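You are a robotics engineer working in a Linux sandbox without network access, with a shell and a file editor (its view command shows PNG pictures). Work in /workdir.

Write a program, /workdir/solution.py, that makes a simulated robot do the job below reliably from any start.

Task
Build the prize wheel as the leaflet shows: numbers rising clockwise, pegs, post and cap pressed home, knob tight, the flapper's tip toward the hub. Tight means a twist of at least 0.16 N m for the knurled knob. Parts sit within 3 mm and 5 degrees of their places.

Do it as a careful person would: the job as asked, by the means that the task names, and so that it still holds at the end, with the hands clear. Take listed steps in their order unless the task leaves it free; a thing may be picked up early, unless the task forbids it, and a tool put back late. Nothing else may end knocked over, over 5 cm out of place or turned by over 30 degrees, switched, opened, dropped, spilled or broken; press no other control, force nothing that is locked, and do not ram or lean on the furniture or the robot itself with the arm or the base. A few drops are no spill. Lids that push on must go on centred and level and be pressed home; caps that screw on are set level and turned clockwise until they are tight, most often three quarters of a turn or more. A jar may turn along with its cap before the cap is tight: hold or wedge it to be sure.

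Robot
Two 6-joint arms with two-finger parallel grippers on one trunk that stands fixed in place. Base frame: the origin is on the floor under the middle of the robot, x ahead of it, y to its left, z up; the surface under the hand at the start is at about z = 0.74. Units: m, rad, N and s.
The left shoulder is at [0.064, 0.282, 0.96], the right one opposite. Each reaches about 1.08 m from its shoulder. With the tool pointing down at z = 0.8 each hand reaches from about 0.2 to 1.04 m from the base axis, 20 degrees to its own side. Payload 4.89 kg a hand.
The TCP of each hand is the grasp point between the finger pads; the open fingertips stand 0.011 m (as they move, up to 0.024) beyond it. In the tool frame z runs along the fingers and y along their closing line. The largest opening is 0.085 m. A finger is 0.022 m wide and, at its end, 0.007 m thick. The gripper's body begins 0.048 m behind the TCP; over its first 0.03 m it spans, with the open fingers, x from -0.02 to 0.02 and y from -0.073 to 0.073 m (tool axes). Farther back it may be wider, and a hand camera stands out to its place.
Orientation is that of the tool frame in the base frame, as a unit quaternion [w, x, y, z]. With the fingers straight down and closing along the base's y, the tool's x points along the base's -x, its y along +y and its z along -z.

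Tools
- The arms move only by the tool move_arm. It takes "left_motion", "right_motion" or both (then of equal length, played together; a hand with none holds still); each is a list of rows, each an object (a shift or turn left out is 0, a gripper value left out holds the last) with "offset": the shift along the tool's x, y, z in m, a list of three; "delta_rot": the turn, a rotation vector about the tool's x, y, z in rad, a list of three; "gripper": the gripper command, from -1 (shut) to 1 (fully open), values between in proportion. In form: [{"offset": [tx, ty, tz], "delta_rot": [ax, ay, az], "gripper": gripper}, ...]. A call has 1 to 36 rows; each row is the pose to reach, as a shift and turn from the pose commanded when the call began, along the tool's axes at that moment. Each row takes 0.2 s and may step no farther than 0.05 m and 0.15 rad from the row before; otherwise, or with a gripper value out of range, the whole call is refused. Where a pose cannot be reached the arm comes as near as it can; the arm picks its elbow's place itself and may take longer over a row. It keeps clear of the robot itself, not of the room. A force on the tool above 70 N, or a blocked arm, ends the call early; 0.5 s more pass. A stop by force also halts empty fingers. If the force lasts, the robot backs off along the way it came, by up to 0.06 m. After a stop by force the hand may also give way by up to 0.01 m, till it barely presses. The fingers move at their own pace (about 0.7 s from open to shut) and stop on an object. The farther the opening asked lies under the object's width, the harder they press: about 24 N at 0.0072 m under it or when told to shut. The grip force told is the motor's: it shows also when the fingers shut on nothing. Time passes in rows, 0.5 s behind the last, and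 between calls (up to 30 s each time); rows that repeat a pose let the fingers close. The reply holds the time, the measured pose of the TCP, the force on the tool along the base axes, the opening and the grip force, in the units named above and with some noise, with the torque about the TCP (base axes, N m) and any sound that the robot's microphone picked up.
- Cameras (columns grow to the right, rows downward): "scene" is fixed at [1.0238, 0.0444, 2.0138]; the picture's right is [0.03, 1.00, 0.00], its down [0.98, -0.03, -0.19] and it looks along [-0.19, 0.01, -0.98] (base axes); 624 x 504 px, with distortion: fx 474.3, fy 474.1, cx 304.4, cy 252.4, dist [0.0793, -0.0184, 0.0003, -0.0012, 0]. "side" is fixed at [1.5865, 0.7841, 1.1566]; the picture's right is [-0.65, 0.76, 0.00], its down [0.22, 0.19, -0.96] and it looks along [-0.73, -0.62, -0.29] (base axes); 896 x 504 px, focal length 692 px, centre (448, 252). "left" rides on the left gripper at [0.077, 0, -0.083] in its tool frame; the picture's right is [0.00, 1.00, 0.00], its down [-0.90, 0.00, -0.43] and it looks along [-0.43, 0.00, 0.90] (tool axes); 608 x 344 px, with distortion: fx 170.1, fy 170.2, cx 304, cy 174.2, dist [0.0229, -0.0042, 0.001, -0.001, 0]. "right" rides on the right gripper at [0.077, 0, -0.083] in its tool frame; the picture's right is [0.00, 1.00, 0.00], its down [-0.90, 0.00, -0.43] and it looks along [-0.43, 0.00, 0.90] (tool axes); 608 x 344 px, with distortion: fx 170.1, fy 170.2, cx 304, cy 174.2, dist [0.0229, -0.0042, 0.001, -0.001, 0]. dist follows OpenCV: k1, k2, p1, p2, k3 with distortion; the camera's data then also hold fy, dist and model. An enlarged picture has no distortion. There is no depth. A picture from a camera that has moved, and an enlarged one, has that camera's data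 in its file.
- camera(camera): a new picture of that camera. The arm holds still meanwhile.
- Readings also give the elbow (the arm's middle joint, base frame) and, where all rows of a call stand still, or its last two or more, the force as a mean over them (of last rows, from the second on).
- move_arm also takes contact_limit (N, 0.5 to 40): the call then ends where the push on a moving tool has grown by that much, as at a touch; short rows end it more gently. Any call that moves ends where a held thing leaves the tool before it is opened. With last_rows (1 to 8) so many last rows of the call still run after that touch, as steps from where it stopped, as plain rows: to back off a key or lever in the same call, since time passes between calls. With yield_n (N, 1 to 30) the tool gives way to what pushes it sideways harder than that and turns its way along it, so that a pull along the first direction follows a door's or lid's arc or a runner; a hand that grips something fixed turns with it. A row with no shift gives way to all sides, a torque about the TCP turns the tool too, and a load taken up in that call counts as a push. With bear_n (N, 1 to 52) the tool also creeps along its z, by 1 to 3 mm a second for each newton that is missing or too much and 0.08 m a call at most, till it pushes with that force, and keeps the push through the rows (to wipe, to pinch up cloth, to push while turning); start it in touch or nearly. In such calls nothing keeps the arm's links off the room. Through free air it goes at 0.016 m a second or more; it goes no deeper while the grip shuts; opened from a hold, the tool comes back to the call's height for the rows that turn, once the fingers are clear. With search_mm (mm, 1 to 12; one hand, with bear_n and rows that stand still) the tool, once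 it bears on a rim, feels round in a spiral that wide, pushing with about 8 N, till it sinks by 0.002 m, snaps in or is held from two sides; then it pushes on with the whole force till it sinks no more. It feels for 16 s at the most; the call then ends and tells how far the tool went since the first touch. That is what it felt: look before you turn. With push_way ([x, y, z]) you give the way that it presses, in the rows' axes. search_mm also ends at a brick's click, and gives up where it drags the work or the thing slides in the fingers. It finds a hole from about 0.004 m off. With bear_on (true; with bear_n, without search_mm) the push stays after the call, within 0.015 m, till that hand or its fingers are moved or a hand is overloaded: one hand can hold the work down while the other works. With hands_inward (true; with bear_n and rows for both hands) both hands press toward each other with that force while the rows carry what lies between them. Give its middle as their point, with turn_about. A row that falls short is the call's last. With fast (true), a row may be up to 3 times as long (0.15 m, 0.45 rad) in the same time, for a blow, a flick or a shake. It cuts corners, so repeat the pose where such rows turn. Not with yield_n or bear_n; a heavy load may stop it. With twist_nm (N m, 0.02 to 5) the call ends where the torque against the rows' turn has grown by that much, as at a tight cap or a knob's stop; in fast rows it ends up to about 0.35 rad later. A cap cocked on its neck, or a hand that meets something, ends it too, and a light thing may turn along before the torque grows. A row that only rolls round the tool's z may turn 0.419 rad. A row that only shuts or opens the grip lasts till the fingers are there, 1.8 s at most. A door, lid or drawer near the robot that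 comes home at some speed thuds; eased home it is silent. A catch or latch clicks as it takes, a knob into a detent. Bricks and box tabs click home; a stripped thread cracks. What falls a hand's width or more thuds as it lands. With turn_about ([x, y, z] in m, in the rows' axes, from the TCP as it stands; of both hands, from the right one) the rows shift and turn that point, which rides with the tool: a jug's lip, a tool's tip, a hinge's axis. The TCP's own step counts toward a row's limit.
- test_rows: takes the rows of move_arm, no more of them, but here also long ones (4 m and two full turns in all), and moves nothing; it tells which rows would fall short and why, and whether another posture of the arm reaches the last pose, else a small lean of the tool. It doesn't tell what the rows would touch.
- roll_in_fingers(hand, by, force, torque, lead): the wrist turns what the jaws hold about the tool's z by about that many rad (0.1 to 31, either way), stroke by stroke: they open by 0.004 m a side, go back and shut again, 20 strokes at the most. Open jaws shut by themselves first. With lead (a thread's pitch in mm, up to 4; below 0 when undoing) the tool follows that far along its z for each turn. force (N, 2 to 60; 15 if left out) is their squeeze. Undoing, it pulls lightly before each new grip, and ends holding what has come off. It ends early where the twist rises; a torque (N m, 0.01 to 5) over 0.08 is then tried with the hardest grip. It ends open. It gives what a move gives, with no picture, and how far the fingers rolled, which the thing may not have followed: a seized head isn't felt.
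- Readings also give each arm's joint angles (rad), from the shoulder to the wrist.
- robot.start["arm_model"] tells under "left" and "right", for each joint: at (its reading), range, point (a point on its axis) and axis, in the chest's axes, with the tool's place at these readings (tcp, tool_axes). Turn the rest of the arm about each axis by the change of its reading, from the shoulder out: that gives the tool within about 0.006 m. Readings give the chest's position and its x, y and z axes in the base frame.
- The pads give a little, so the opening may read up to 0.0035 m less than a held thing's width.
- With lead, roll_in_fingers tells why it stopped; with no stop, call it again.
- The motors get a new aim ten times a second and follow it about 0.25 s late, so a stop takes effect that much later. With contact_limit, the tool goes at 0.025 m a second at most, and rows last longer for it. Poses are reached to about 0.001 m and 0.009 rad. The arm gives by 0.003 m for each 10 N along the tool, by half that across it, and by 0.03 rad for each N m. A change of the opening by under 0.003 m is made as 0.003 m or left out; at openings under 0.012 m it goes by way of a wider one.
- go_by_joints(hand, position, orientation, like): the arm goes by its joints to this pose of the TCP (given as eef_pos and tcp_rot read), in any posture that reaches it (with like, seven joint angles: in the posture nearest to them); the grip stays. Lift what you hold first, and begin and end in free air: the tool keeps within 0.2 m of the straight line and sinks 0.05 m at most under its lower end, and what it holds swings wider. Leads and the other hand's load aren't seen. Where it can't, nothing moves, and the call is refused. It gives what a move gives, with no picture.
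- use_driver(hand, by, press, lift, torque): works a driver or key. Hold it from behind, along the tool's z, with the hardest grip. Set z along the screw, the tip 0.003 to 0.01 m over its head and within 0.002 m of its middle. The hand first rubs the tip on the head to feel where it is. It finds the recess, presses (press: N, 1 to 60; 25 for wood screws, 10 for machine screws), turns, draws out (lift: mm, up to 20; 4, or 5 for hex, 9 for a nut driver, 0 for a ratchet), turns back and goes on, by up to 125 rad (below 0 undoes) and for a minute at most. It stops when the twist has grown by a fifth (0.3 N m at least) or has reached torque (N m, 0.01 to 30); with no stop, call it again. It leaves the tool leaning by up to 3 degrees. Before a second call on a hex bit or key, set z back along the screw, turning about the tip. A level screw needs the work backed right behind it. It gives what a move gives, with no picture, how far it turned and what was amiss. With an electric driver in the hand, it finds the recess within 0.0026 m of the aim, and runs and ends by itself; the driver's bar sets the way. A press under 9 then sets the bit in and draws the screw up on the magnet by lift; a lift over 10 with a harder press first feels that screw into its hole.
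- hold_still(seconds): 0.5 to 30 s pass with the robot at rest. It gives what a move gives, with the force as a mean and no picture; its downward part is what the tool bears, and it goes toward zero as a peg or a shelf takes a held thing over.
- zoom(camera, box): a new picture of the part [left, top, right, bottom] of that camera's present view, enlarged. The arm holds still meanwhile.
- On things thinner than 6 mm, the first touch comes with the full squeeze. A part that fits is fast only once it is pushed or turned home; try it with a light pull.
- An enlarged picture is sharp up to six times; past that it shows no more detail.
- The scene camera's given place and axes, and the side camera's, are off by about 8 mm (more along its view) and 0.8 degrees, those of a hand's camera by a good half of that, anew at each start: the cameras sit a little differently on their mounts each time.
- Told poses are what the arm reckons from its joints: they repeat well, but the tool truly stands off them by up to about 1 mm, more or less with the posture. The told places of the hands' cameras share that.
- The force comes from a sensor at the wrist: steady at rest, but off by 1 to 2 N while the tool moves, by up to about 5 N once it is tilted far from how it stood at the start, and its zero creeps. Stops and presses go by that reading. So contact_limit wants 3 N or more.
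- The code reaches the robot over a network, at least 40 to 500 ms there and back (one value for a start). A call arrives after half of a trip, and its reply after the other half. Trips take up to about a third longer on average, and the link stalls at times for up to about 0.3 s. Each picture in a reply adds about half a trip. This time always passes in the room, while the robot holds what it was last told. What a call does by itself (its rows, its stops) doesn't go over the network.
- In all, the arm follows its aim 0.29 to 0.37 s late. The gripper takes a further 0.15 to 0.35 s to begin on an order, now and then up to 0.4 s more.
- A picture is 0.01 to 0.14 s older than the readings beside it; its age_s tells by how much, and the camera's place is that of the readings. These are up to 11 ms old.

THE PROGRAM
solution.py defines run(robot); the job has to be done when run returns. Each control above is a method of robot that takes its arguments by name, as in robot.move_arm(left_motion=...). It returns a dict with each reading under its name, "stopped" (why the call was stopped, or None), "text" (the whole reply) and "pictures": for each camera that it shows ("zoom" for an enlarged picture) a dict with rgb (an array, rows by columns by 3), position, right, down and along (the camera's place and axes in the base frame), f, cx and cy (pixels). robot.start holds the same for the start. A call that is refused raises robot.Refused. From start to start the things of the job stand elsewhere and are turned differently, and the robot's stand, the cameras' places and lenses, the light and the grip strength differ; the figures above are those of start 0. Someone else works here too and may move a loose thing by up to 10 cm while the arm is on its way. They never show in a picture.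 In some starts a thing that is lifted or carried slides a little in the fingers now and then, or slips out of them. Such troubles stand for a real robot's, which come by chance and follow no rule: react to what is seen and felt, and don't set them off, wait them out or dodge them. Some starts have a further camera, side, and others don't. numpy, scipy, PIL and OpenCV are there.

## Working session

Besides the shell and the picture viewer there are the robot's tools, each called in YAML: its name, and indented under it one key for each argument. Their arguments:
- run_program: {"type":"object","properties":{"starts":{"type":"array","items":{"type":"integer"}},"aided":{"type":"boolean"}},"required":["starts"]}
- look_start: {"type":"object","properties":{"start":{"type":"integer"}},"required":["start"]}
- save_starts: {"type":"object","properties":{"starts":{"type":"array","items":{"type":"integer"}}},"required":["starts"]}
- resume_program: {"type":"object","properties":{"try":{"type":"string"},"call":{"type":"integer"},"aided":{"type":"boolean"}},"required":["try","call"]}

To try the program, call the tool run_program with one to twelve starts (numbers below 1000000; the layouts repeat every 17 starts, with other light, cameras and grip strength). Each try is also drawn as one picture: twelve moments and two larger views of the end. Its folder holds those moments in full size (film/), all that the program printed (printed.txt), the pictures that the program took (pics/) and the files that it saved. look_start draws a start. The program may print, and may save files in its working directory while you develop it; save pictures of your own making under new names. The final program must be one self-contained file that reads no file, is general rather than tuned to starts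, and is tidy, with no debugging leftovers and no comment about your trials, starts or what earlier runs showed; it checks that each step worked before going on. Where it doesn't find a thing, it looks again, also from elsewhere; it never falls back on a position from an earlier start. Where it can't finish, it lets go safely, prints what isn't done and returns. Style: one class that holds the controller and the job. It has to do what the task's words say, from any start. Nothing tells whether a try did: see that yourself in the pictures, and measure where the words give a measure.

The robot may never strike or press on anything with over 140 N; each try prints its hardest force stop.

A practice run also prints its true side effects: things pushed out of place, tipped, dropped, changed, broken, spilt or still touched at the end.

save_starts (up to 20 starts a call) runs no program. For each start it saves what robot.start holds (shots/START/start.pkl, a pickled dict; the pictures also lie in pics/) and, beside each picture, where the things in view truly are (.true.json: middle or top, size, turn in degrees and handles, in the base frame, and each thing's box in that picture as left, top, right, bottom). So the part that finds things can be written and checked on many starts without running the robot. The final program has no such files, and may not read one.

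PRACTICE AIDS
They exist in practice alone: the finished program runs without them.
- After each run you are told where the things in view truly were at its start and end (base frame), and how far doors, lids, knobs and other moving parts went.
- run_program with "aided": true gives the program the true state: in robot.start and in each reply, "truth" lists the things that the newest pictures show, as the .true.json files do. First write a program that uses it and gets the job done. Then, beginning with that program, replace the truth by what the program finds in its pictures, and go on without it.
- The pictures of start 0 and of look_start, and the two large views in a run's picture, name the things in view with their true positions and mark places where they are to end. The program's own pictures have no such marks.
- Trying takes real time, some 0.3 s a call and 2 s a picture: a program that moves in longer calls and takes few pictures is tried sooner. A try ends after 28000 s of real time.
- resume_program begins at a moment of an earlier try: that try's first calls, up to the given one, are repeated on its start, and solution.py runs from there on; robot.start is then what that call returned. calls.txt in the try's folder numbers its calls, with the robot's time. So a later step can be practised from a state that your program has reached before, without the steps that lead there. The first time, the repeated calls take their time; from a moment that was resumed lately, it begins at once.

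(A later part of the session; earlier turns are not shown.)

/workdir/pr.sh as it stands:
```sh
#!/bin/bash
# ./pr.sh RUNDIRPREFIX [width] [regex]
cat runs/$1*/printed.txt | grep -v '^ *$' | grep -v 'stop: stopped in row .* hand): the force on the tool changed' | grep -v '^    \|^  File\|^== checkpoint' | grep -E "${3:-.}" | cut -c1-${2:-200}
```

run_program:
  starts: [238,239,240,241,242,243,244,245,246,247,248,249]

```text
start 238: the program ran to its end; ended at 1217 s after 668 calls; force stops 0; side effects: none; picture: runs/050_start238/film.png
truly, at the start (base frame, m): thrust bearing middle [0.986, 0.152, 0.745], turned -78.0 degrees; wooden wheel middle [0.892, -0.356, 0.752], turned -171.0 degrees; red segment middle [0.587, 0.289, 0.746], turned -137.0 degrees; yellow segment middle [0.529, 0.459, 0.746], turned -18.0 degrees; green segment middle [0.694, 0.461, 0.746], turned -76.0 degrees; white segment middle [0.73, 0.288, 0.746], turned 101.0 degrees; blue segment middle [0.933, 0.394, 0.746], turned 153.0 degrees; orange segment middle [0.903, 0.281, 0.746], turned -147.0 degrees; hub cover middle [0.48, -0.439, 0.748], turned 178.0 degrees; red flapper middle [0.706, 0.197, 0.745], turned 40.0 degrees; brass peg middle [0.805, -0.167, 0.745], turned 94.0 degrees; brass peg middle [0.597, -0.317, 0.745], turned -128.0 degrees; brass peg middle [0.566, 0.095, 0.745], turned 177.0 degrees; brass peg middle [0.668, -0.164, 0.745], turned -170.0 degrees; brass peg middle [0.622, -0.095, 0.745], turned -81.0 degrees; brass peg middle [0.606, -0.248, 0.745], turned 66.0 degrees
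truly, at the end (base frame, m): thrust bearing middle [0.74, -0.04, 0.767], turned -112.0 degrees; wooden wheel middle [0.74, -0.04, 0.784], turned 91.0 degrees; red segment middle [0.803, -0.074, 0.79], turned 62.0 degrees; yellow segment middle [0.741, -0.112, 0.79], turned 2.0 degrees; green segment middle [0.679, -0.077, 0.79], turned -59.0 degrees; white segment middle [0.677, -0.005, 0.79], turned -119.0 degrees; blue segment middle [0.739, 0.032, 0.79], turned -179.0 degrees; orange segment middle [0.801, -0.003, 0.79], turned 121.0 degrees; hub cover middle [0.74, -0.04, 0.804], turned -151.0 degrees; red flapper middle [0.74, 0.087, 0.801], turned 90.0 degrees; brass peg middle [0.793, 0.056, 0.792], turned 68.0 degrees; brass peg middle [0.631, -0.042, 0.792], turned -175.0 degrees; brass peg middle [0.688, -0.135, 0.792], turned 158.0 degrees; brass peg middle [0.797, -0.133, 0.792], turned -41.0 degrees; brass peg middle [0.849, -0.037, 0.792], turned -27.0 degrees; brass peg middle [0.684, 0.053, 0.792], turned 122.0 degrees
; the commanded pose now li
[656] heard snap cap
[656 1201s] touched cap [ 0.04  0.2   0.54 -1.58  1.22 -4.02] [ 0.2 -0.1 -0.7]
[658 1204s] pressed cap 12 True [ 0.24  0.1  -0.16 -1.22 -1.58 -4.02] [-3.   2.2 12. ]
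[663 1209s] locate wheel 0.9615 (739.8 -40.2 31.2 h1.1 t0.0) v170
[664 1209s] inspect cap 1 (740.3 102.3 66.7 h89.8 t0.5) v171 [ 0.44  0.36  0.83  1.75 -9.01  0.  ]
[666 1212s] locate wheel 0.9115 (739.9 -40.0 31.6 h1.3 t0.0) v172
[667 1212s] inspect flapper 1 (740.5 102.4 55.7 h-90.1 t0.0) v173 [-0.48 -0.12 -0.13  0.    0.   -0.2 ]
The prize wheel is built.
real 1952 s, 668 calls

start 239: the program ran to its end; ended at 1399 s after 684 calls; force stops 0; side effects: none; picture: runs/050_start239/film.png
truly, at the start (base frame, m): thrust bearing middle [0.416, -0.331, 0.745], turned -111.0 degrees; wooden wheel middle [0.553, 0.374, 0.752], turned 71.0 degrees; red segment middle [0.54, -0.505, 0.746], turned -9.0 degrees; yellow segment middle [0.701, -0.556, 0.746], turned 90.0 degrees; green segment middle [0.725, -0.283, 0.746], turned 172.0 degrees; white segment middle [0.532, -0.267, 0.746], turned -104.0 degrees; blue segment middle [0.767, -0.437, 0.746], turned -172.0 degrees; orange segment middle [0.385, -0.014, 0.746], turned 103.0 degrees; hub cover middle [0.866, 0.307, 0.748], turned 25.0 degrees; red flapper middle [0.746, -0.157, 0.745], turned -77.0 degrees; brass peg middle [0.805, -0.071, 0.745], turned -124.0 degrees; brass peg middle [0.691, 0.109, 0.745], turned 161.0 degrees; brass peg middle [0.537, 0.127, 0.745], turned -147.0 degrees; brass peg middle [0.635, -0.22, 0.745], turned -87.0 degrees; brass peg middle [0.469, -0.14, 0.745], turned 80.0 degrees; brass peg middle [0.817, -0.291, 0.745], turned 50.0 degrees
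truly, at the end (base frame, m): thrust bearing middle [0.61, -0.01, 0.767], turned -89.0 degrees; wooden wheel middle [0.61, -0.01, 0.784], turned -90.0 degrees; red segment middle [0.548, 0.026, 0.79], turned -120.0 degrees; yellow segment middle [0.61, 0.062, 0.79], turned -180.0 degrees; green segment middle [0.672, 0.026, 0.79], turned 120.0 degrees; white segment middle [0.673, -0.045, 0.79], turned 61.0 degrees; blue segment middle [0.611, -0.082, 0.79], turned 0.0 degrees; orange segment middle [0.548, -0.046, 0.79], turned -60.0 degrees; hub cover middle [0.61, -0.011, 0.804], turned -7.0 degrees; red flapper middle [0.61, -0.137, 0.801], turned -90.0 degrees; brass peg middle [0.556, -0.104, 0.792], turned -120.0 degrees; brass peg middle [0.719, -0.009, 0.792], turned 9.0 degrees; brass peg middle [0.665, -0.104, 0.792], turned -132.0 degrees; brass peg middle [0.664, 0.085, 0.792], turned 78.0 degrees; brass peg middle [0.501, -0.01, 0.792], turned -163.0 degrees; brass peg middle [0.555, 0.084, 0.792], turned 83.0 degrees
 now l
[672] heard snap cap
[672 1380s] touched cap [ 0.34 -0.48 -0.02 -2.8   0.38  2.79] [ 0.3 -0.7 -0.4]
[674 1384s] pressed cap 12 True [ 1.04 -0.18 -0.62 -1.59 -1.21  2.79] [-2.  -1.2 11.4]
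[679 1390s] locate wheel 0.9685 (610.5 -9.3 32.1 h-179.9 t0.0) v177
[680 1390s] inspect cap 0.963 (609.8 -152.3 66.9 h-90.3 t0.8) v178 [  0.56  -0.01   0.43   0.87 -13.8    0.  ]
[682 1394s] locate wheel 0.9741 (610.6 -9.5 31.6 h-179.9 t0.0) v179
[683 1394s] inspect flapper 0.9639 (609.9 -151.6 56.4 h89.7 t0.0) v180 [ 0.08 -0.03 -0.1   0.    0.    4.29]
The prize wheel is built.
real 2277 s, 684 calls

start 240: the program ran to its end; ended at 1277 s after 691 calls; force stops 0; side effects: none; picture: runs/050_start240/film.png
truly, at the start (base frame, m): thrust bearing middle [0.976, 0.154, 0.745], turned -106.0 degrees; wooden wheel middle [0.827, -0.462, 0.752], turned 86.0 degrees; red segment middle [0.794, 0.141, 0.746], turned 80.0 degrees; yellow segment middle [0.762, 0.296, 0.746], turned -156.0 degrees; green segment middle [0.936, 0.294, 0.746], turned -174.0 degrees; white segment middle [0.714, 0.172, 0.746], turned 87.0 degrees; blue segment middle [0.862, 0.425, 0.746], turned 171.0 degrees; orange segment middle [0.591, 0.32, 0.746], turned 54.0 degrees; hub cover middle [0.525, -0.465, 0.748], turned 61.0 degrees; red flapper middle [0.467, 0.148, 0.745], turned 132.0 degrees; brass peg middle [0.691, -0.29, 0.745], turned -151.0 degrees; brass peg middle [0.587, -0.136, 0.745], turned 39.0 degrees; brass peg middle [0.664, -0.222, 0.745], turned -108.0 degrees; brass peg middle [0.676, 0.068, 0.745], turned -167.0 degrees; brass peg middle [0.861, 0.054, 0.745], turned 23.0 degrees; brass peg middle [0.663, -0.056, 0.745], turned 53.0 degrees
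truly, at the end (base frame, m): thrust bearing middle [0.79, -0.14, 0.767], turned -156.0 degrees; wooden wheel middle [0.79, -0.14, 0.784], turned -28.0 degrees; red segment middle [0.853, -0.173, 0.79], turned 62.0 degrees; yellow segment middle [0.791, -0.211, 0.79], turned 2.0 degrees; green segment middle [0.728, -0.177, 0.79], turned -58.0 degrees; white segment middle [0.726, -0.106, 0.79], turned -118.0 degrees; blue segment middle [0.787, -0.067, 0.79], turned -179.0 degrees; orange segment middle [0.851, -0.101, 0.79], turned 122.0 degrees; hub cover middle [0.79, -0.14, 0.804], turned -180.0 degrees; red flapper middle [0.79, -0.013, 0.801], turned 90.0 degrees; brass peg middle [0.841, -0.044, 0.792], turned 11.0 degrees; brass peg middle [0.847, -0.232, 0.792], turned -43.0 degrees; brass peg middle [0.681, -0.143, 0.792], turned 150.0 degrees; brass peg middle [0.738, -0.236, 0.792], turned 172.0 degrees; brass peg middle [0.899, -0.136, 0.792], turned 52.0 degrees; brass peg middle [0.732, -0.047, 0.792], turned 61.0 degrees
manded pose now l
[680 1261s] touched cap [ 0.22  0.01  1.12 -2.8   0.38 -2.89] [0.4 0.9 1.8]
[682] heard snap cap
[682 1264s] pressed cap 12 True [ 0.22  0.11 -0.08 -1.59 -1.21 -2.89] [-1.5 -0.4 11.5]
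[686 1268s] locate wheel 0.9872 (788.6 -139.7 30.0 h-58.5 t0.0) v178
[687 1268s] inspect cap 1 (789.5 1.4 66.8 h89.5 t0.7) v179 [-0.4   0.29  0.41  9.15  7.97 -0.  ]
[689 1271s] locate wheel 0.9862 (788.2 -140.4 30.0 h-58.3 t0.0) v180
[690 1271s] inspect flapper 0.9621 (788.8 1.9 56.3 h-90.8 t0.0) v181 [ -0.14  -0.94  -0.05   0.     0.   -11.03]
The prize wheel is built.
real 2025 s, 691 calls

start 241: the program ran to its end; ended at 1132 s after 676 calls; force stops 0; side effects: none; picture: runs/050_start241/film.png
truly, at the start (base frame, m): thrust bearing middle [0.604, 0.272, 0.745], turned 124.0 degrees; wooden wheel middle [0.815, -0.356, 0.752], turned 45.0 degrees; red segment middle [0.695, 0.282, 0.746], turned 70.0 degrees; yellow segment middle [0.545, 0.463, 0.746], turned -15.0 degrees; green segment middle [0.889, 0.33, 0.746], turned -174.0 degrees; white segment middle [0.438, 0.269, 0.746], turned 66.0 degrees; blue segment middle [0.767, 0.446, 0.746], turned -41.0 degrees; orange segment middle [0.904, 0.123, 0.746], turned 104.0 degrees; hub cover middle [0.504, -0.427, 0.748], turned 161.0 degrees; red flapper middle [0.67, 0.424, 0.745], turned -178.0 degrees; brass peg middle [0.593, -0.328, 0.745], turned -154.0 degrees; brass peg middle [0.494, -0.079, 0.745], turned 46.0 degrees; brass peg middle [0.492, -0.101, 0.745], turned -161.0 degrees; brass peg middle [0.531, -0.312, 0.745], turned -33.0 degrees; brass peg middle [0.622, 0.164, 0.745], turned -46.0 degrees; brass peg middle [0.528, 0.077, 0.745], turned 81.0 degrees
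truly, at the end (base frame, m): thrust bearing middle [0.69, -0.04, 0.767], turned 110.0 degrees; wooden wheel middle [0.69, -0.04, 0.784], turned 146.0 degrees; red segment middle [0.749, -0.08, 0.79], turned 56.0 degrees; yellow segment middle [0.685, -0.111, 0.79], turned -4.0 degrees; green segment middle [0.626, -0.071, 0.79], turned -64.0 degrees; white segment middle [0.629, 0.001, 0.79], turned -124.0 degrees; blue segment middle [0.694, 0.032, 0.79], turned 176.0 degrees; orange segment middle [0.754, -0.008, 0.79], turned 116.0 degrees; hub cover middle [0.69, -0.039, 0.804], turned -169.0 degrees; red flapper middle [0.69, 0.087, 0.801], turned 91.0 degrees; brass peg middle [0.629, -0.13, 0.792], turned -171.0 degrees; brass peg middle [0.75, 0.051, 0.792], turned 19.0 degrees; brass peg middle [0.642, 0.058, 0.792], turned 152.0 degrees; brass peg middle [0.799, -0.047, 0.792], turned -54.0 degrees; brass peg middle [0.581, -0.032, 0.792], turned -152.0 degrees; brass peg middle [0.738, -0.137, 0.792], turned -20.0 degrees
mmanded pose now li
[665] heard snap cap
[665 1119s] touched cap [ 0.34  0.4   1.32  2.8   0.37 -3.06] [ 0.1  0.4 -0.4]
[667 1122s] pressed cap 12 True [ 0.74  0.    0.82  1.58 -1.22 -3.06] [-2.9  1.4 12.5]
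[671 1125s] locate wheel 0.954 (689.4 -40.2 31.3 h176.2 t0.0) v191
[672 1125s] inspect cap 1 (689.7 101.9 66.6 h89.9 t0.5) v192 [ 0.54  0.22  0.33  0.07 -8.    0.  ]
[674 1128s] locate wheel 0.9178 (689.7 -40.2 31.0 h176.2 t0.0) v193
[675 1128s] inspect flapper 0.9639 (690.4 101.1 56.1 h-89.7 t0.0) v194 [ 0.31  0.41 -0.15  0.    0.   -0.05]
The prize wheel is built.
real 1860 s, 676 calls

start 242: the program ran to its end; ended at 796 s after 588 calls; force stops 0; side effects: none; picture: runs/050_start242/film.png
truly, at the start (base frame, m): thrust bearing middle [0.838, 0.269, 0.745], turned 108.0 degrees; wooden wheel middle [0.964, -0.426, 0.752], turned -37.0 degrees; red segment middle [0.999, 0.02, 0.746], turned 147.0 degrees; yellow segment middle [0.733, 0.332, 0.746], turned 89.0 degrees; green segment middle [0.987, 0.363, 0.746], turned 11.0 degrees; white segment middle [0.522, 0.197, 0.746], turned 96.0 degrees; blue segment middle [0.538, 0.331, 0.746], turned 1.0 degrees; orange segment middle [0.694, 0.094, 0.746], turned 75.0 degrees; hub cover middle [0.707, -0.469, 0.748], turned 95.0 degrees; red flapper middle [0.604, -0.012, 0.745], turned 180.0 degrees; brass peg middle [0.665, -0.068, 0.745], turned -98.0 degrees; brass peg middle [0.751, -0.353, 0.745], turned -67.0 degrees; brass peg middle [0.914, -0.071, 0.745], turned 105.0 degrees; brass peg middle [0.702, -0.293, 0.745], turned 158.0 degrees; brass peg middle [0.431, -0.411, 0.745], turned 151.0 degrees; brass peg middle [0.83, 0.078, 0.745], turned 52.0 degrees
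truly, at the end (base frame, m): thrust bearing middle [0.79, -0.14, 0.767], turned 102.0 degrees; wooden wheel middle [0.79, -0.14, 0.784], turned -175.0 degrees; red segment middle [0.76, -0.205, 0.79], turned -25.0 degrees; yellow segment middle [0.718, -0.147, 0.79], turned -85.0 degrees; green segment middle [0.749, -0.081, 0.79], turned -145.0 degrees; white segment middle [0.821, -0.075, 0.79], turned 155.0 degrees; blue segment middle [0.862, -0.134, 0.79], turned 95.0 degrees; orange segment middle [0.832, -0.199, 0.79], turned 35.0 degrees; hub cover middle [0.707, -0.469, 0.748], turned 95.0 degrees; red flapper middle [0.604, -0.012, 0.745], turned 180.0 degrees; brass peg middle [0.763, -0.024, 0.745], turned 165.0 degrees; brass peg middle [0.8, -0.248, 0.796], turned -132.0 degrees; brass peg middle [0.781, -0.031, 0.797], turned 117.0 degrees; brass peg middle [0.701, -0.203, 0.796], turned -76.0 degrees; brass peg middle [0.692, -0.094, 0.797], turned 103.0 degrees; brass peg middle [0.88, -0.077, 0.797], turned 85.0 degrees
  0.68  0.07  5.65  2.32  1.28] [ 0.2  0.1 -0.1]
[558 764s] grip 0 0.01 [0.2 0.2 0. ]
Setback: the fingers missed the peg 6.
[563 774s] work wheel 0.9217 (790.4 -140.1 32.0 h-84.7 t0.0)
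[564 774s] locate leaflet 0.9991 (561.6 -120.1 -0.4 h0.2 t61.0) v091
[574 774s] seek ['peg 6'] left
== checkpoint 584 real 944
[584 774s] plan peg 6 right  tilt -25 w10 cost 5.6 turn 0 [ 0.61 -0.55]
[586 790s] locate peg 6 0.5024 (1000.0 -737.6 15.9 h0.5 t92.4) v092
Setback: the peg 6 isn't where it was.
Not done: peg 1, peg 2, peg 3, peg 4, peg 5, peg 6, cover, knob, post, flapper, cap.
real 955 s, 588 calls

start 243: the program ran to its end; ended at 1292 s after 696 calls; force stops 0; side effects: none; picture: runs/050_start243/film.png
truly, at the start (base frame, m): thrust bearing middle [0.85, 0.263, 0.745], turned -99.0 degrees; wooden wheel middle [0.938, -0.329, 0.752], turned 37.0 degrees; red segment middle [0.725, 0.292, 0.746], turned 81.0 degrees; yellow segment middle [0.621, 0.488, 0.746], turned -3.0 degrees; green segment middle [0.739, 0.47, 0.746], turned 27.0 degrees; white segment middle [0.502, 0.32, 0.746], turned -56.0 degrees; blue segment middle [0.603, 0.367, 0.746], turned 96.0 degrees; orange segment middle [0.946, 0.374, 0.746], turned -178.0 degrees; hub cover middle [0.558, -0.486, 0.748], turned -159.0 degrees; red flapper middle [0.916, 0.045, 0.745], turned 127.0 degrees; brass peg middle [0.516, -0.255, 0.745], turned 11.0 degrees; brass peg middle [0.622, -0.347, 0.745], turned 167.0 degrees; brass peg middle [0.884, -0.02, 0.745], turned 70.0 degrees; brass peg middle [0.871, -0.072, 0.745], turned 68.0 degrees; brass peg middle [0.687, -0.17, 0.745], turned 28.0 degrees; brass peg middle [0.903, -0.119, 0.745], turned 44.0 degrees
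truly, at the end (base frame, m): thrust bearing middle [0.74, -0.04, 0.767], turned -154.0 degrees; wooden wheel middle [0.74, -0.041, 0.784], turned 92.0 degrees; red segment middle [0.803, -0.074, 0.79], turned 62.0 degrees; yellow segment middle [0.742, -0.113, 0.79], turned 2.0 degrees; green segment middle [0.679, -0.079, 0.79], turned -58.0 degrees; white segment middle [0.676, -0.007, 0.79], turned -118.0 degrees; blue segment middle [0.738, 0.031, 0.79], turned -178.0 degrees; orange segment middle [0.801, -0.002, 0.79], turned 122.0 degrees; hub cover middle [0.74, -0.04, 0.804], turned -114.0 degrees; red flapper middle [0.74, 0.087, 0.801], turned 90.0 degrees; brass peg middle [0.631, -0.044, 0.792], turned -154.0 degrees; brass peg middle [0.791, 0.056, 0.792], turned 98.0 degrees; brass peg middle [0.682, 0.052, 0.792], turned 50.0 degrees; brass peg middle [0.849, -0.037, 0.792], turned 127.0 degrees; brass peg middle [0.689, -0.137, 0.792], turned -156.0 degrees; brass peg middle [0.798, -0.133, 0.792], turned -96.0 degrees
pose now l
[684 1274s] touched cap [-0.48 -0.26  0.34 -4.02  1.95 -4.18] [ 0.1 -0.3  2.1]
[686] heard snap cap
[686 1278s] pressed cap 12 True [-0.28 -0.06 -0.96 -1.59 -1.22 -4.18] [-2.7 -1.8 11.2]
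[691 1283s] locate wheel 0.987 (738.5 -40.7 31.4 h62.1 t0.0) v170
[692 1283s] inspect cap 0.9815 (738.7 101.7 66.6 h90.1 t0.4) v171 [ 0.15 -0.06  0.21  3.26  6.26 -0.  ]
[694 1286s] locate wheel 0.9935 (738.5 -40.8 31.5 h62.2 t0.0) v172
[695 1286s] inspect flapper 0.9167 (738.5 101.8 56.3 h-90.8 t0.0) v173 [ -0.23  -0.21  -0.05   0.     0.   -10.66]
The prize wheel is built.
real 2094 s, 696 calls

start 244: the program ran to its end; ended at 1320 s after 731 calls; force stops 0; side effects: none; picture: runs/050_start244/film.png
truly, at the start (base frame, m): thrust bearing middle [0.653, 0.111, 0.745], turned -78.0 degrees; wooden wheel middle [0.82, -0.474, 0.752], turned 84.0 degrees; red segment middle [0.911, 0.077, 0.746], turned 167.0 degrees; yellow segment middle [0.555, 0.198, 0.746], turned -64.0 degrees; green segment middle [0.847, 0.216, 0.746], turned -19.0 degrees; white segment middle [0.686, 0.203, 0.746], turned -17.0 degrees; blue segment middle [1.002, 0.364, 0.746], turned -14.0 degrees; orange segment middle [1.036, 0.174, 0.746], turned 97.0 degrees; hub cover middle [0.595, -0.476, 0.748], turned 112.0 degrees; red flapper middle [0.795, 0.104, 0.745], turned -69.0 degrees; brass peg middle [0.666, -0.08, 0.745], turned 93.0 degrees; brass peg middle [0.704, 0.066, 0.745], turned 81.0 degrees; brass peg middle [0.607, -0.039, 0.745], turned -126.0 degrees; brass peg middle [0.591, 0.047, 0.745], turned 158.0 degrees; brass peg middle [0.741, 0.063, 0.745], turned -80.0 degrees; brass peg middle [0.726, 0.12, 0.745], turned -157.0 degrees
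truly, at the end (base frame, m): thrust bearing middle [0.79, -0.14, 0.767], turned -127.0 degrees; wooden wheel middle [0.79, -0.14, 0.784], turned 30.0 degrees; red segment middle [0.852, -0.175, 0.79], turned 60.0 degrees; yellow segment middle [0.79, -0.212, 0.79], turned 0.0 degrees; green segment middle [0.728, -0.176, 0.79], turned -60.0 degrees; white segment middle [0.728, -0.104, 0.79], turned -119.0 degrees; blue segment middle [0.79, -0.068, 0.79], turned 180.0 degrees; orange segment middle [0.852, -0.104, 0.79], turned 120.0 degrees; hub cover middle [0.79, -0.14, 0.804], turned 142.0 degrees; red flapper middle [0.79, -0.012, 0.801], turned 90.0 degrees; brass peg middle [0.681, -0.139, 0.792], turned -168.0 degrees; brass peg middle [0.844, -0.045, 0.792], turned 63.0 degrees; brass peg middle [0.735, -0.234, 0.792], turned 163.0 degrees; brass peg middle [0.844, -0.234, 0.792], turned -79.0 degrees; brass peg middle [0.899, -0.14, 0.792], turned 28.0 degrees; brass peg middle [0.735, -0.045, 0.792], turned 76.0 degrees
manded pose now li
[719] heard snap cap
[719 1303s] touched cap [-0.08 -0.09  1.03 -5.98  2.07 -0.12] [-0.3  0.4 -0.6]
[721 1306s] pressed cap 12 True [ 0.12  0.01  0.53 -5.61 -0.74 -0.12] [-2.6  2.  10.6]
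[726 1311s] locate wheel 0.9361 (789.3 -140.2 30.9 h0.1 t0.0) v175
[727 1311s] inspect cap 0.9815 (789.8 2.3 66.6 h90.0 t0.7) v176 [  0.53   0.26   0.44   4.31 -10.7    0.  ]
[729 1314s] locate wheel 0.8912 (789.9 -139.8 31.0 h0.1 t0.0) v177
[730 1314s] inspect flapper 1 (789.9 2.5 56.0 h-90.5 t0.0) v178 [-0.71 -0.16 -0.14  0.    0.   -3.77]
The prize wheel is built.
real 2148 s, 731 calls

start 245: the program ran to its end; ended at 1394 s after 720 calls; force stops 0; side effects: none; picture: runs/050_start245/film.png
truly, at the start (base frame, m): thrust bearing middle [0.666, 0.153, 0.745], turned -102.0 degrees; wooden wheel middle [0.957, -0.355, 0.752], turned 163.0 degrees; red segment middle [0.879, 0.238, 0.746], turned 107.0 degrees; yellow segment middle [1.06, 0.324, 0.746], turned -113.0 degrees; green segment middle [0.88, 0.374, 0.746], turned -176.0 degrees; white segment middle [0.566, 0.213, 0.746], turned 70.0 degrees; blue segment middle [0.706, 0.347, 0.746], turned -32.0 degrees; orange segment middle [1.069, 0.171, 0.746], turned -86.0 degrees; hub cover middle [0.509, -0.391, 0.748], turned 26.0 degrees; red flapper middle [0.606, 0.109, 0.745], turned -100.0 degrees; brass peg middle [0.625, 0.043, 0.745], turned 107.0 degrees; brass peg middle [0.757, -0.34, 0.745], turned 28.0 degrees; brass peg middle [0.952, -0.033, 0.745], turned -34.0 degrees; brass peg middle [0.672, -0.142, 0.745], turned -96.0 degrees; brass peg middle [0.658, -0.335, 0.745], turned -93.0 degrees; brass peg middle [0.699, -0.298, 0.745], turned 88.0 degrees
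truly, at the end (base frame, m): thrust bearing middle [0.79, -0.091, 0.767], turned -88.0 degrees; wooden wheel middle [0.79, -0.091, 0.784], turned 33.0 degrees; red segment middle [0.853, -0.124, 0.79], turned 62.0 degrees; yellow segment middle [0.794, -0.163, 0.79], turned 2.0 degrees; green segment middle [0.729, -0.129, 0.79], turned -57.0 degrees; white segment middle [0.726, -0.058, 0.79], turned -117.0 degrees; blue segment middle [0.787, -0.019, 0.79], turned -177.0 degrees; orange segment middle [0.85, -0.052, 0.79], turned 122.0 degrees; hub cover middle [0.79, -0.09, 0.804], turned 55.0 degrees; red flapper middle [0.79, 0.037, 0.801], turned 90.0 degrees; brass peg middle [0.74, -0.187, 0.792], turned -73.0 degrees; brass peg middle [0.899, -0.086, 0.792], turned -34.0 degrees; brass peg middle [0.849, -0.182, 0.792], turned -23.0 degrees; brass peg middle [0.681, -0.095, 0.792], turned 110.0 degrees; brass peg middle [0.731, 0.001, 0.792], turned 91.0 degrees; brass peg middle [0.84, 0.006, 0.792], turned 107.0 degrees
ommanded pose now li
[709 1376s] touched cap [-0.57 -0.02  1.61 -0.86 -4.39  2.  ] [-0.2 -1.   1.7]
[711] heard snap cap
[711 1380s] pressed cap 12 True [-0.47 -0.12  0.51  0.72 -5.61  2.  ] [-2.6  0.1 11.3]
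[715 1384s] locate wheel 0.9447 (788.5 -91.5 31.3 h-57.8 t0.0) v183
[716 1384s] inspect cap 1 (789.6 51.6 66.6 h89.6 t0.5) v184 [ 0.47 -0.08  0.47  1.36 -8.81  0.  ]
[718 1388s] locate wheel 0.8783 (789.0 -91.0 31.2 h-57.6 t0.0) v185
[719 1388s] inspect flapper 0.9881 (789.4 51.7 56.1 h-90.5 t0.0) v186 [-0.57 -0.1  -0.02  0.    0.    4.89]
The prize wheel is built.
real 2174 s, 720 calls

start 246: the program ran to its end; ended at 1127 s after 625 calls; force stops 0; side effects: none; picture: runs/050_start246/film.png
truly, at the start (base frame, m): thrust bearing middle [0.884, 0.177, 0.745], turned -36.0 degrees; wooden wheel middle [0.81, -0.431, 0.752], turned 87.0 degrees; red segment middle [0.509, 0.217, 0.746], turned -91.0 degrees; yellow segment middle [0.621, 0.387, 0.746], turned 93.0 degrees; green segment middle [0.904, 0.285, 0.746], turned 52.0 degrees; white segment middle [0.713, 0.153, 0.746], turned -35.0 degrees; blue segment middle [0.737, 0.307, 0.746], turned 82.0 degrees; orange segment middle [0.913, -0.009, 0.746], turned 125.0 degrees; hub cover middle [0.561, -0.548, 0.748], turned -67.0 degrees; red flapper middle [0.553, 0.12, 0.745], turned -157.0 degrees; brass peg middle [0.642, -0.283, 0.745], turned 100.0 degrees; brass peg middle [0.521, -0.401, 0.745], turned -31.0 degrees; brass peg middle [0.389, -0.392, 0.745], turned 108.0 degrees; brass peg middle [0.538, 0.027, 0.745], turned -90.0 degrees; brass peg middle [0.836, 0.086, 0.745], turned -177.0 degrees; brass peg middle [0.652, 0.07, 0.745], turned 28.0 degrees
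truly, at the end (base frame, m): thrust bearing middle [0.74, -0.14, 0.767], turned -88.0 degrees; wooden wheel middle [0.74, -0.14, 0.784], turned 30.0 degrees; red segment middle [0.803, -0.176, 0.79], turned 60.0 degrees; yellow segment middle [0.741, -0.213, 0.79], turned 0.0 degrees; green segment middle [0.678, -0.176, 0.79], turned -60.0 degrees; white segment middle [0.678, -0.105, 0.79], turned -120.0 degrees; blue segment middle [0.74, -0.068, 0.79], turned 180.0 degrees; orange segment middle [0.802, -0.104, 0.79], turned 120.0 degrees; hub cover middle [0.74, -0.14, 0.804], turned -23.0 degrees; red flapper middle [0.74, -0.013, 0.801], turned 90.0 degrees; brass peg middle [0.631, -0.14, 0.792], turned 174.0 degrees; brass peg middle [0.686, -0.235, 0.792], turned -120.0 degrees; brass peg middle [0.849, -0.14, 0.792], turned -7.0 degrees; brass peg middle [0.795, -0.235, 0.792], turned -108.0 degrees; brass peg middle [0.795, -0.046, 0.792], turned 108.0 degrees; brass peg middle [0.686, -0.046, 0.792], turned 103.0 degrees
commanded pose now li
[614 1112s] touched cap [ 0.33 -0.07  1.35 -2.81 -0.37  2.82] [0.2 0.2 0.5]
[616] heard snap cap
[616 1115s] pressed cap 12 True [ 0.13 -0.07 -0.05 -2.06 -5.98  2.82] [-0.2  2.2 10.5]
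[620 1119s] locate wheel 0.8923 (740.0 -141.3 31.3 h0.0 t0.0) v164
[621 1119s] inspect cap 1 (740.2 1.9 66.8 h90.0 t0.7) v165 [  0.89  -0.21   0.59   6.19 -10.73  -0.  ]
[623 1122s] locate wheel 0.9119 (740.1 -141.1 31.3 h0.0 t0.0) v166
[624 1122s] inspect flapper 0.9759 (739.9 1.5 56.2 h-90.0 t0.0) v167 [-0.57 -0.11 -0.09  0.    0.   -3.65]
The prize wheel is built.
real 1729 s, 625 calls

start 247: the program ran to its end; ended at 1200 s after 703 calls; force stops 0; side effects: none; picture: runs/050_start247/film.png
truly, at the start (base frame, m): thrust bearing middle [0.991, -0.019, 0.745], turned -81.0 degrees; wooden wheel middle [0.918, -0.498, 0.752], turned -18.0 degrees; red segment middle [0.826, 0.111, 0.746], turned -89.0 degrees; yellow segment middle [0.668, 0.29, 0.746], turned -16.0 degrees; green segment middle [0.845, 0.319, 0.746], turned 87.0 degrees; white segment middle [1.039, 0.219, 0.746], turned -9.0 degrees; blue segment middle [0.964, 0.07, 0.746], turned -172.0 degrees; orange segment middle [0.933, 0.198, 0.746], turned 106.0 degrees; hub cover middle [0.666, -0.574, 0.748], turned 56.0 degrees; red flapper middle [0.72, 0.162, 0.745], turned -40.0 degrees; brass peg middle [0.738, -0.269, 0.745], turned -112.0 degrees; brass peg middle [0.654, -0.453, 0.745], turned -113.0 degrees; brass peg middle [0.667, -0.371, 0.745], turned 85.0 degrees; brass peg middle [0.593, -0.464, 0.745], turned -94.0 degrees; brass peg middle [1.02, -0.126, 0.745], turned 44.0 degrees; brass peg middle [0.645, -0.238, 0.745], turned 133.0 degrees
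truly, at the end (base frame, m): thrust bearing middle [0.84, -0.14, 0.767], turned -120.0 degrees; wooden wheel middle [0.84, -0.139, 0.784], turned -151.0 degrees; red segment middle [0.902, -0.176, 0.79], turned 59.0 degrees; yellow segment middle [0.84, -0.212, 0.79], turned -2.0 degrees; green segment middle [0.778, -0.175, 0.79], turned -61.0 degrees; white segment middle [0.778, -0.103, 0.79], turned -121.0 degrees; blue segment middle [0.841, -0.068, 0.79], turned 179.0 degrees; orange segment middle [0.902, -0.104, 0.79], turned 119.0 degrees; hub cover middle [0.84, -0.14, 0.804], turned 160.0 degrees; red flapper middle [0.84, -0.013, 0.801], turned 90.0 degrees; brass peg middle [0.786, -0.045, 0.792], turned 131.0 degrees; brass peg middle [0.894, -0.234, 0.792], turned -174.0 degrees; brass peg middle [0.895, -0.046, 0.792], turned 73.0 degrees; brass peg middle [0.731, -0.138, 0.792], turned -151.0 degrees; brass peg middle [0.785, -0.233, 0.792], turned -158.0 degrees; brass peg middle [0.949, -0.141, 0.792], turned 34.0 degrees
 now li
[691] heard snap cap
[691 1184s] touched cap [ 0.32  0.2   0.47  4.39 -0.85 -1.48] [-0.2  0.  -0.5]
[693 1187s] pressed cap 12 True [ 0.72  0.2  -0.13  3.54 -5.24 -1.48] [-3.1  1.4 12.1]
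[698 1192s] locate wheel 0.962 (838.7 -140.2 31.4 h-60.7 t0.0) v183
[699 1192s] inspect cap 0.963 (839.4 2.0 66.8 h89.9 t0.7) v184 [  0.32   0.2    0.58   4.46 -11.2   -0.  ]
[701 1195s] locate wheel 0.9012 (838.8 -140.1 31.2 h-60.6 t0.0) v185
[702 1195s] inspect flapper 0.95 (839.5 1.9 56.0 h-90.7 t0.0) v186 [ -0.23  -0.09  -0.2    0.     0.   -14.13]
The prize wheel is built.
real 1868 s, 703 calls

start 248: the program ran to its end; ended at 1339 s after 626 calls; force stops 0; side effects: none; picture: runs/050_start248/film.png
truly, at the start (base frame, m): thrust bearing middle [0.742, 0.257, 0.745], turned 17.0 degrees; wooden wheel middle [0.842, -0.387, 0.752], turned 74.0 degrees; red segment middle [0.774, 0.438, 0.746], turned 179.0 degrees; yellow segment middle [0.484, 0.271, 0.746], turned -152.0 degrees; green segment middle [0.908, 0.247, 0.746], turned -9.0 degrees; white segment middle [0.611, 0.271, 0.746], turned 146.0 degrees; blue segment middle [0.581, 0.396, 0.746], turned -177.0 degrees; orange segment middle [0.911, 0.448, 0.746], turned -125.0 degrees; hub cover middle [0.591, -0.458, 0.748], turned 42.0 degrees; red flapper middle [0.628, 0.088, 0.745], turned 159.0 degrees; brass peg middle [0.636, -0.244, 0.745], turned -158.0 degrees; brass peg middle [0.866, -0.189, 0.745], turned -133.0 degrees; brass peg middle [0.597, -0.072, 0.745], turned -129.0 degrees; brass peg middle [0.61, 0.171, 0.745], turned 177.0 degrees; brass peg middle [0.945, 0.063, 0.745], turned 27.0 degrees; brass peg middle [0.898, 0.156, 0.745], turned 55.0 degrees
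truly, at the end (base frame, m): thrust bearing middle [0.79, -0.04, 0.767], turned -42.0 degrees; wooden wheel middle [0.79, -0.04, 0.784], turned -31.0 degrees; red segment middle [0.852, -0.076, 0.79], turned 60.0 degrees; yellow segment middle [0.789, -0.112, 0.79], turned 0.0 degrees; green segment middle [0.727, -0.075, 0.79], turned -60.0 degrees; white segment middle [0.727, -0.003, 0.79], turned -120.0 degrees; blue segment middle [0.79, 0.032, 0.79], turned 179.0 degrees; orange segment middle [0.852, -0.004, 0.79], turned 119.0 degrees; hub cover middle [0.79, -0.04, 0.804], turned 72.0 degrees; red flapper middle [0.79, 0.087, 0.801], turned 90.0 degrees; brass peg middle [0.736, 0.055, 0.792], turned 38.0 degrees; brass peg middle [0.734, -0.133, 0.792], turned -168.0 degrees; brass peg middle [0.843, -0.135, 0.792], turned -65.0 degrees; brass peg middle [0.681, -0.038, 0.792], turned -162.0 degrees; brass peg middle [0.899, -0.041, 0.792], turned 16.0 degrees; brass peg middle [0.845, 0.054, 0.792], turned 139.0 degrees
manded pose now li
[614] heard snap cap
[614 1320s] touched cap [-0.17  0.16  0.6   5.24  3.53 -2.65] [0.7 0.5 0.2]
[616 1323s] pressed cap 12 True [ 0.33 -0.04  0.    4.39 -0.85 -2.65] [-2.4  1.3 11.7]
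[621 1329s] locate wheel 0.9249 (789.4 -40.1 31.2 h-0.3 t0.0) v157
[622 1329s] inspect cap 1 (789.9 102.1 66.5 h89.9 t0.6) v158 [  0.3   -0.     0.07   4.65 -10.35   0.  ]
[624 1334s] locate wheel 0.8718 (789.5 -39.5 31.2 h-0.4 t0.0) v159
[625 1334s] inspect flapper 0.963 (789.5 102.2 56.3 h-90.3 t0.0) v160 [-0.37 -0.35 -0.13  0.    0.   -0.85]
The prize wheel is built.
real 1977 s, 626 calls

start 249: the program ran to its end; ended at 1375 s after 798 calls; force stops 0; side effects: none; picture: runs/050_start249/film.png
truly, at the start (base frame, m): thrust bearing middle [0.922, 0.221, 0.745], turned -43.0 degrees; wooden wheel middle [0.914, -0.446, 0.752], turned -166.0 degrees; red segment middle [0.666, 0.203, 0.746], turned -166.0 degrees; yellow segment middle [0.595, 0.301, 0.746], turned -170.0 degrees; green segment middle [1.005, 0.113, 0.746], turned -108.0 degrees; white segment middle [0.794, 0.147, 0.746], turned -154.0 degrees; blue segment middle [0.967, 0.35, 0.746], turned -69.0 degrees; orange segment middle [0.748, 0.395, 0.746], turned -170.0 degrees; hub cover middle [0.633, -0.508, 0.748], turned 173.0 degrees; red flapper middle [0.914, 0.063, 0.745], turned 70.0 degrees; brass peg middle [0.733, -0.354, 0.745], turned 141.0 degrees; brass peg middle [0.89, -0.27, 0.745], turned -90.0 degrees; brass peg middle [0.743, -0.39, 0.745], turned -118.0 degrees; brass peg middle [0.737, -0.265, 0.745], turned 140.0 degrees; brass peg middle [0.709, 0.06, 0.745], turned -21.0 degrees; brass peg middle [0.563, -0.377, 0.745], turned -166.0 degrees
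truly, at the end (base frame, m): thrust bearing middle [0.84, -0.14, 0.767], turned 8.0 degrees; wooden wheel middle [0.84, -0.14, 0.784], turned 88.0 degrees; red segment middle [0.901, -0.179, 0.79], turned 58.0 degrees; yellow segment middle [0.837, -0.211, 0.79], turned -2.0 degrees; green segment middle [0.776, -0.174, 0.79], turned -62.0 degrees; white segment middle [0.779, -0.102, 0.79], turned -122.0 degrees; blue segment middle [0.843, -0.068, 0.79], turned 178.0 degrees; orange segment middle [0.903, -0.107, 0.79], turned 118.0 degrees; hub cover middle [0.84, -0.14, 0.804], turned -157.0 degrees; red flapper middle [0.84, -0.013, 0.801], turned 90.0 degrees; brass peg middle [0.898, -0.048, 0.792], turned 65.0 degrees; brass peg middle [0.731, -0.135, 0.792], turned 129.0 degrees; brass peg middle [0.789, -0.043, 0.792], turned 148.0 degrees; brass peg middle [0.949, -0.144, 0.792], turned 29.0 degrees; brass peg middle [0.891, -0.236, 0.792], turned 174.0 degrees; brass peg middle [0.782, -0.232, 0.792], turned -136.0 degrees
ose now li
[786] heard snap cap
[786 1358s] touched cap [-0.29  0.2   1.08  0.85  4.39  0.63] [ 0.1  0.3 -0.3]
[788 1361s] pressed cap 12 True [0.01 0.3  0.58 0.   0.   0.63] [-2.   1.8 11.7]
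[793 1366s] locate wheel 0.9222 (838.9 -140.2 31.0 h-62.2 t0.0) v196
[794 1366s] inspect cap 0.963 (839.2 2.2 66.6 h90.1 t0.7) v197 [  0.57   0.11   0.3    5.24 -11.32  -0.  ]
[796 1369s] locate wheel 0.9344 (839.3 -140.1 30.9 h-62.2 t0.0) v198
[797 1369s] inspect flapper 0.9875 (839.1 1.7 56.2 h-90.8 t0.0) v199 [ -0.07  -0.16  -0.15   0.     0.   -16.16]
The prize wheel is built.
real 2239 s, 798 calls
```

```bash
cd /workdir; for r in runs/050_*; do echo $r $(grep -c Setback $r/printed.txt): $(grep Setback $r/printed.txt | cut -c10-60 | tr '\n' ' '); done; ./pr.sh 050_start242 150 'DROP|Setback|plan|seek|locate peg|grip|heard|laid' | tail -120
```

```text
runs/050_start238 3: the fingers missed the segment 2. the left hand fell short. the cap doesn't sit in the fingers as it should.
runs/050_start239 2: the peg 1 doesn't go home. the peg 3 doesn't go home.
runs/050_start240 2: the peg 4 doesn't go home. the right hand was stopped in row 3 (right hand): t
runs/050_start241 2: the peg 1 doesn't go home. the peg 4 doesn't go home.
runs/050_start242 11: the fingers missed the peg 6. no hand can take the peg 6. the peg 6 isn't where it was. the peg 6 isn't where it was. the peg 6 isn't where it was. the peg 6 isn't where it was. the peg 6 isn't where it was. the peg 6 isn't where it was. the peg 6 isn't where it was. the fingers missed the peg 6. the peg 6 isn't where it was.
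runs/050_start243 4: the peg 5 slipped out of the fingers. the segment 1 isn't where it was. the peg 2 doesn't go home. the peg 4 doesn't go home.
runs/050_start244 4: the segment 3 slipped out of the fingers. the segment 5 slipped out of the fingers. the peg 6 doesn't go home. the flapper isn't where it was.
runs/050_start245 2: the peg 3 slipped out of the fingers. the peg 3 slipped out of the fingers.
runs/050_start246 1: the fingers missed the bearing.
runs/050_start247 3: the segment 4 isn't where it was. the peg 5 slipped out of the fingers. the cover slipped out of the fingers.
runs/050_start248 0:
runs/050_start249 3: the segment 6 slipped out of the fingers. the peg 4 slipped out of the fingers. the peg 1 doesn't go home.
[44 61s] plan bearing left  tilt -12 w48 cost 0.3 turn 0 
[49 79s] grip 0.0467 0.048 [0.3 0.3 0.6]
[59 93s] plan peg 3 left  tilt 35 w10 cost 2.8 turn 0 [0.6  0.25]
[62 100s] locate peg 3 0.9794 (918.5 -87.3 4.8 h105.2 t90.0) v006
[65 105s] grip 0.0097 0.01 [0.4 0.1 0.1]
[68 113s] laid peg 3 -0.2379
[70 116s] plan peg 6 right  tilt 0 w36 cost 2.5 turn 0 [0.6  0.06]
[73 124s] locate peg 6 0.9898 (667.3 -49.8 4.9 h-97.6 t90.0) v007
[76 129s] grip 0 0.036 [ 0.3 -0.4  0.5]
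Setback: the fingers missed the peg 6.
[91 136s] plan wheel right  tilt -12 w38 cost 0.4 turn 0 
[96 158s] grip 0.0376 0.038 [-0.5  0.   0.8]
[108 175s] plan segment 1 left  tilt -35 w53 cost 0.8 turn 0 
[114 190s] grip 0.0528 0.0527 [-0.4 -0.1  0. ]
[124 200s] plan segment 2 left  tilt 0 w53 cost 1.3 turn 120 
[135 225s] plan segment 2 left  tilt 0 w53 cost 0.1 turn 0 
[142 240s] grip 0.0528 0.0527 [-0.3 -0.1  0.3]
[152 252s] plan segment 3 left  tilt -12 w53 cost 1.5 turn 90 
[162 274s] plan segment 3 left  tilt -12 w53 cost 0.3 turn 0 
[169 290s] grip 0.0528 0.0527 [ 0.3 -0.6 -0.7]
[180 305s] plan segment 4 left  tilt -12 w53 cost 0.3 turn 0 
[185 313s] grip 0.0528 0.0527 [ 0.5 -0.1  2.5]
[195 324s] plan segment 5 right  tilt 0 w53 cost 1.1 turn 0 
[201 341s] grip 0.0528 0.0527 [-0.5  0.2  0. ]
[211 353s] plan segment 6 right  tilt 0 w53 cost 0.1 turn 0 
[216 361s] grip 0.0528 0.0527 [-0.1  0.   0.5]
[226 373s] plan peg 1 left  tilt 45 w10 cost 0.2 turn 0 
[229 381s] locate peg 1 0.9435 (599.0 250.4 4.8 h0.5 t90.0) v047
[232 385s] grip 0.0097 0.01 [ 1.  -0.6  0.6]
[245 403s] plan peg 5 right  tilt 45 w10 cost 0.4 turn 0 
[248 412s] locate peg 5 0.9869 (743.9 -335.9 4.9 h-66.5 t90.0) v052
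[251 416s] grip 0.0097 0.01 [ 0.4 -0.4  0.1]
[265 436s] plan peg 3 left  tilt 35 w10 cost 0.7 turn 0 
[268 445s] locate peg 3 0.9874 (819.0 64.7 4.8 h52.2 t90.0) v057
[271 449s] grip 0.0097 0.01 [ 0.  -0.2 -0.5]
[282 465s] plan peg 4 right  tilt 0 w36 cost 2.8 turn 0 [ 0.56 -0.62]
[285 474s] locate peg 4 0.9604 (719.4 -299.5 4.8 h158.3 t90.0) v062
[288 480s] grip 0.0359 0.036 [ 0.1 -0.3  0.3]
[292 490s] laid peg 4 -0.3611
[294 493s] plan peg 4 right  tilt 45 w10 cost 0.3 turn 0 
[296 497s] locate peg 4 0.9792 (560.7 -622.8 4.9 h-30.1 t90.0) v063
[299 502s] grip 0.0101 0.01 [-0.5 -0.1  0.7]
[313 521s] plan peg 2 right  tilt 35 w10 cost 3.0 turn 0 [ 0.61 -0.55]
[316 529s] locate peg 2 0.9961 (446.1 -419.6 5.0 h150.8 t90.0) v068
[319 533s] grip 0.0097 0.01 [-0.4 -0.3  0. ]
[323 543s] laid peg 2 0.02888
[325 546s] plan peg 2 right  tilt 45 w10 cost 0.4 turn 0 
[328 554s] locate peg 2 0.9976 (610.3 -551.4 5.0 h-59.8 t90.0) v069
[331 559s] grip 0.0097 0.01 [-0.3 -0.2 -1. ]
[346 583s] locate peg 6 0.9562 (767.2 -7.1 5.0 h-104.3 t90.0) v074
Setback: no hand can take the peg 6.
[360 590s] seek ['peg 6'] left
[370 590s] plan peg 6 right  tilt -25 w10 cost 4.3 turn 0 [ 0.6  -0.56]
[372 605s] locate peg 6 0.4444 (995.9 -732.0 11.5 h-176.0 t86.2) v076
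Setback: the peg 6 isn't where it was.
[386 612s] seek ['peg 6'] left
[396 612s] plan peg 6 right  tilt -20 w10 cost 4.5 turn 0 [ 0.6  -0.57]
[398 627s] locate peg 6 0.3857 (1002.8 -738.0 21.5 h-173.1 t85.3) v078
Setback: the peg 6 isn't where it was.
[412 634s] seek ['peg 6'] left
[422 634s] plan peg 6 right  tilt -20 w10 cost 4.7 turn 0 [0.65 0.05]
[424 648s] locate peg 6 0.5426 (970.0 -733.3 30.2 h-2.5 t85.7) v080
Setback: the peg 6 isn't where it was.
[438 655s] seek ['peg 6'] left
[448 655s] plan peg 6 right  tilt -35 w10 cost 4.6 turn 0 [ 0.57 -0.65]
[450 670s] locate peg 6 0.4815 (991.8 -728.2 29.9 h-2.6 t92.4) v082
Setback: the peg 6 isn't where it was.
[464 677s] seek ['peg 6'] left
[474 677s] plan peg 6 right  tilt -35 w10 cost 4.5 turn 0 [ 0.56 -0.62]
[476 692s] locate peg 6 0.4552 (999.0 -734.0 23.8 h-7.3 t91.7) v084
Setback: the peg 6 isn't where it was.
[490 699s] seek ['peg 6'] left
[500 699s] plan peg 6 right  tilt -35 w10 cost 4.7 turn 0 [ 0.56 -0.64]
[502 714s] locate peg 6 0.4627 (1007.0 -736.0 18.8 h-13.3 t97.2) v086
Setback: the peg 6 isn't where it was.
[516 720s] seek ['peg 6'] left
[526 720s] plan peg 6 right  tilt -25 w10 cost 5.1 turn 0 [0.62 0.27]
[528 735s] locate peg 6 0.4897 (1016.3 -738.2 18.2 h-7.5 t91.7) v088
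Setback: the peg 6 isn't where it was.
[542 742s] seek ['peg 6'] left
[552 742s] plan peg 6 right  tilt 25 w10 cost 5.0 turn 0 [0.64 0.09]
[555 759s] locate peg 6 1 (952.5 -673.2 11.7 h11.5 t89.9) v090
[558 764s] grip 0 0.01 [0.2 0.2 0. ]
Setback: the fingers missed the peg 6.
[574 774s] seek ['peg 6'] left
[584 774s] plan peg 6 right  tilt -25 w10 cost 5.6 turn 0 [ 0.61 -0.55]
[586 790s] locate peg 6 0.5024 (1000.0 -737.6 15.9 h0.5 t92.4) v092
Setback: the peg 6 isn't where it was.
```

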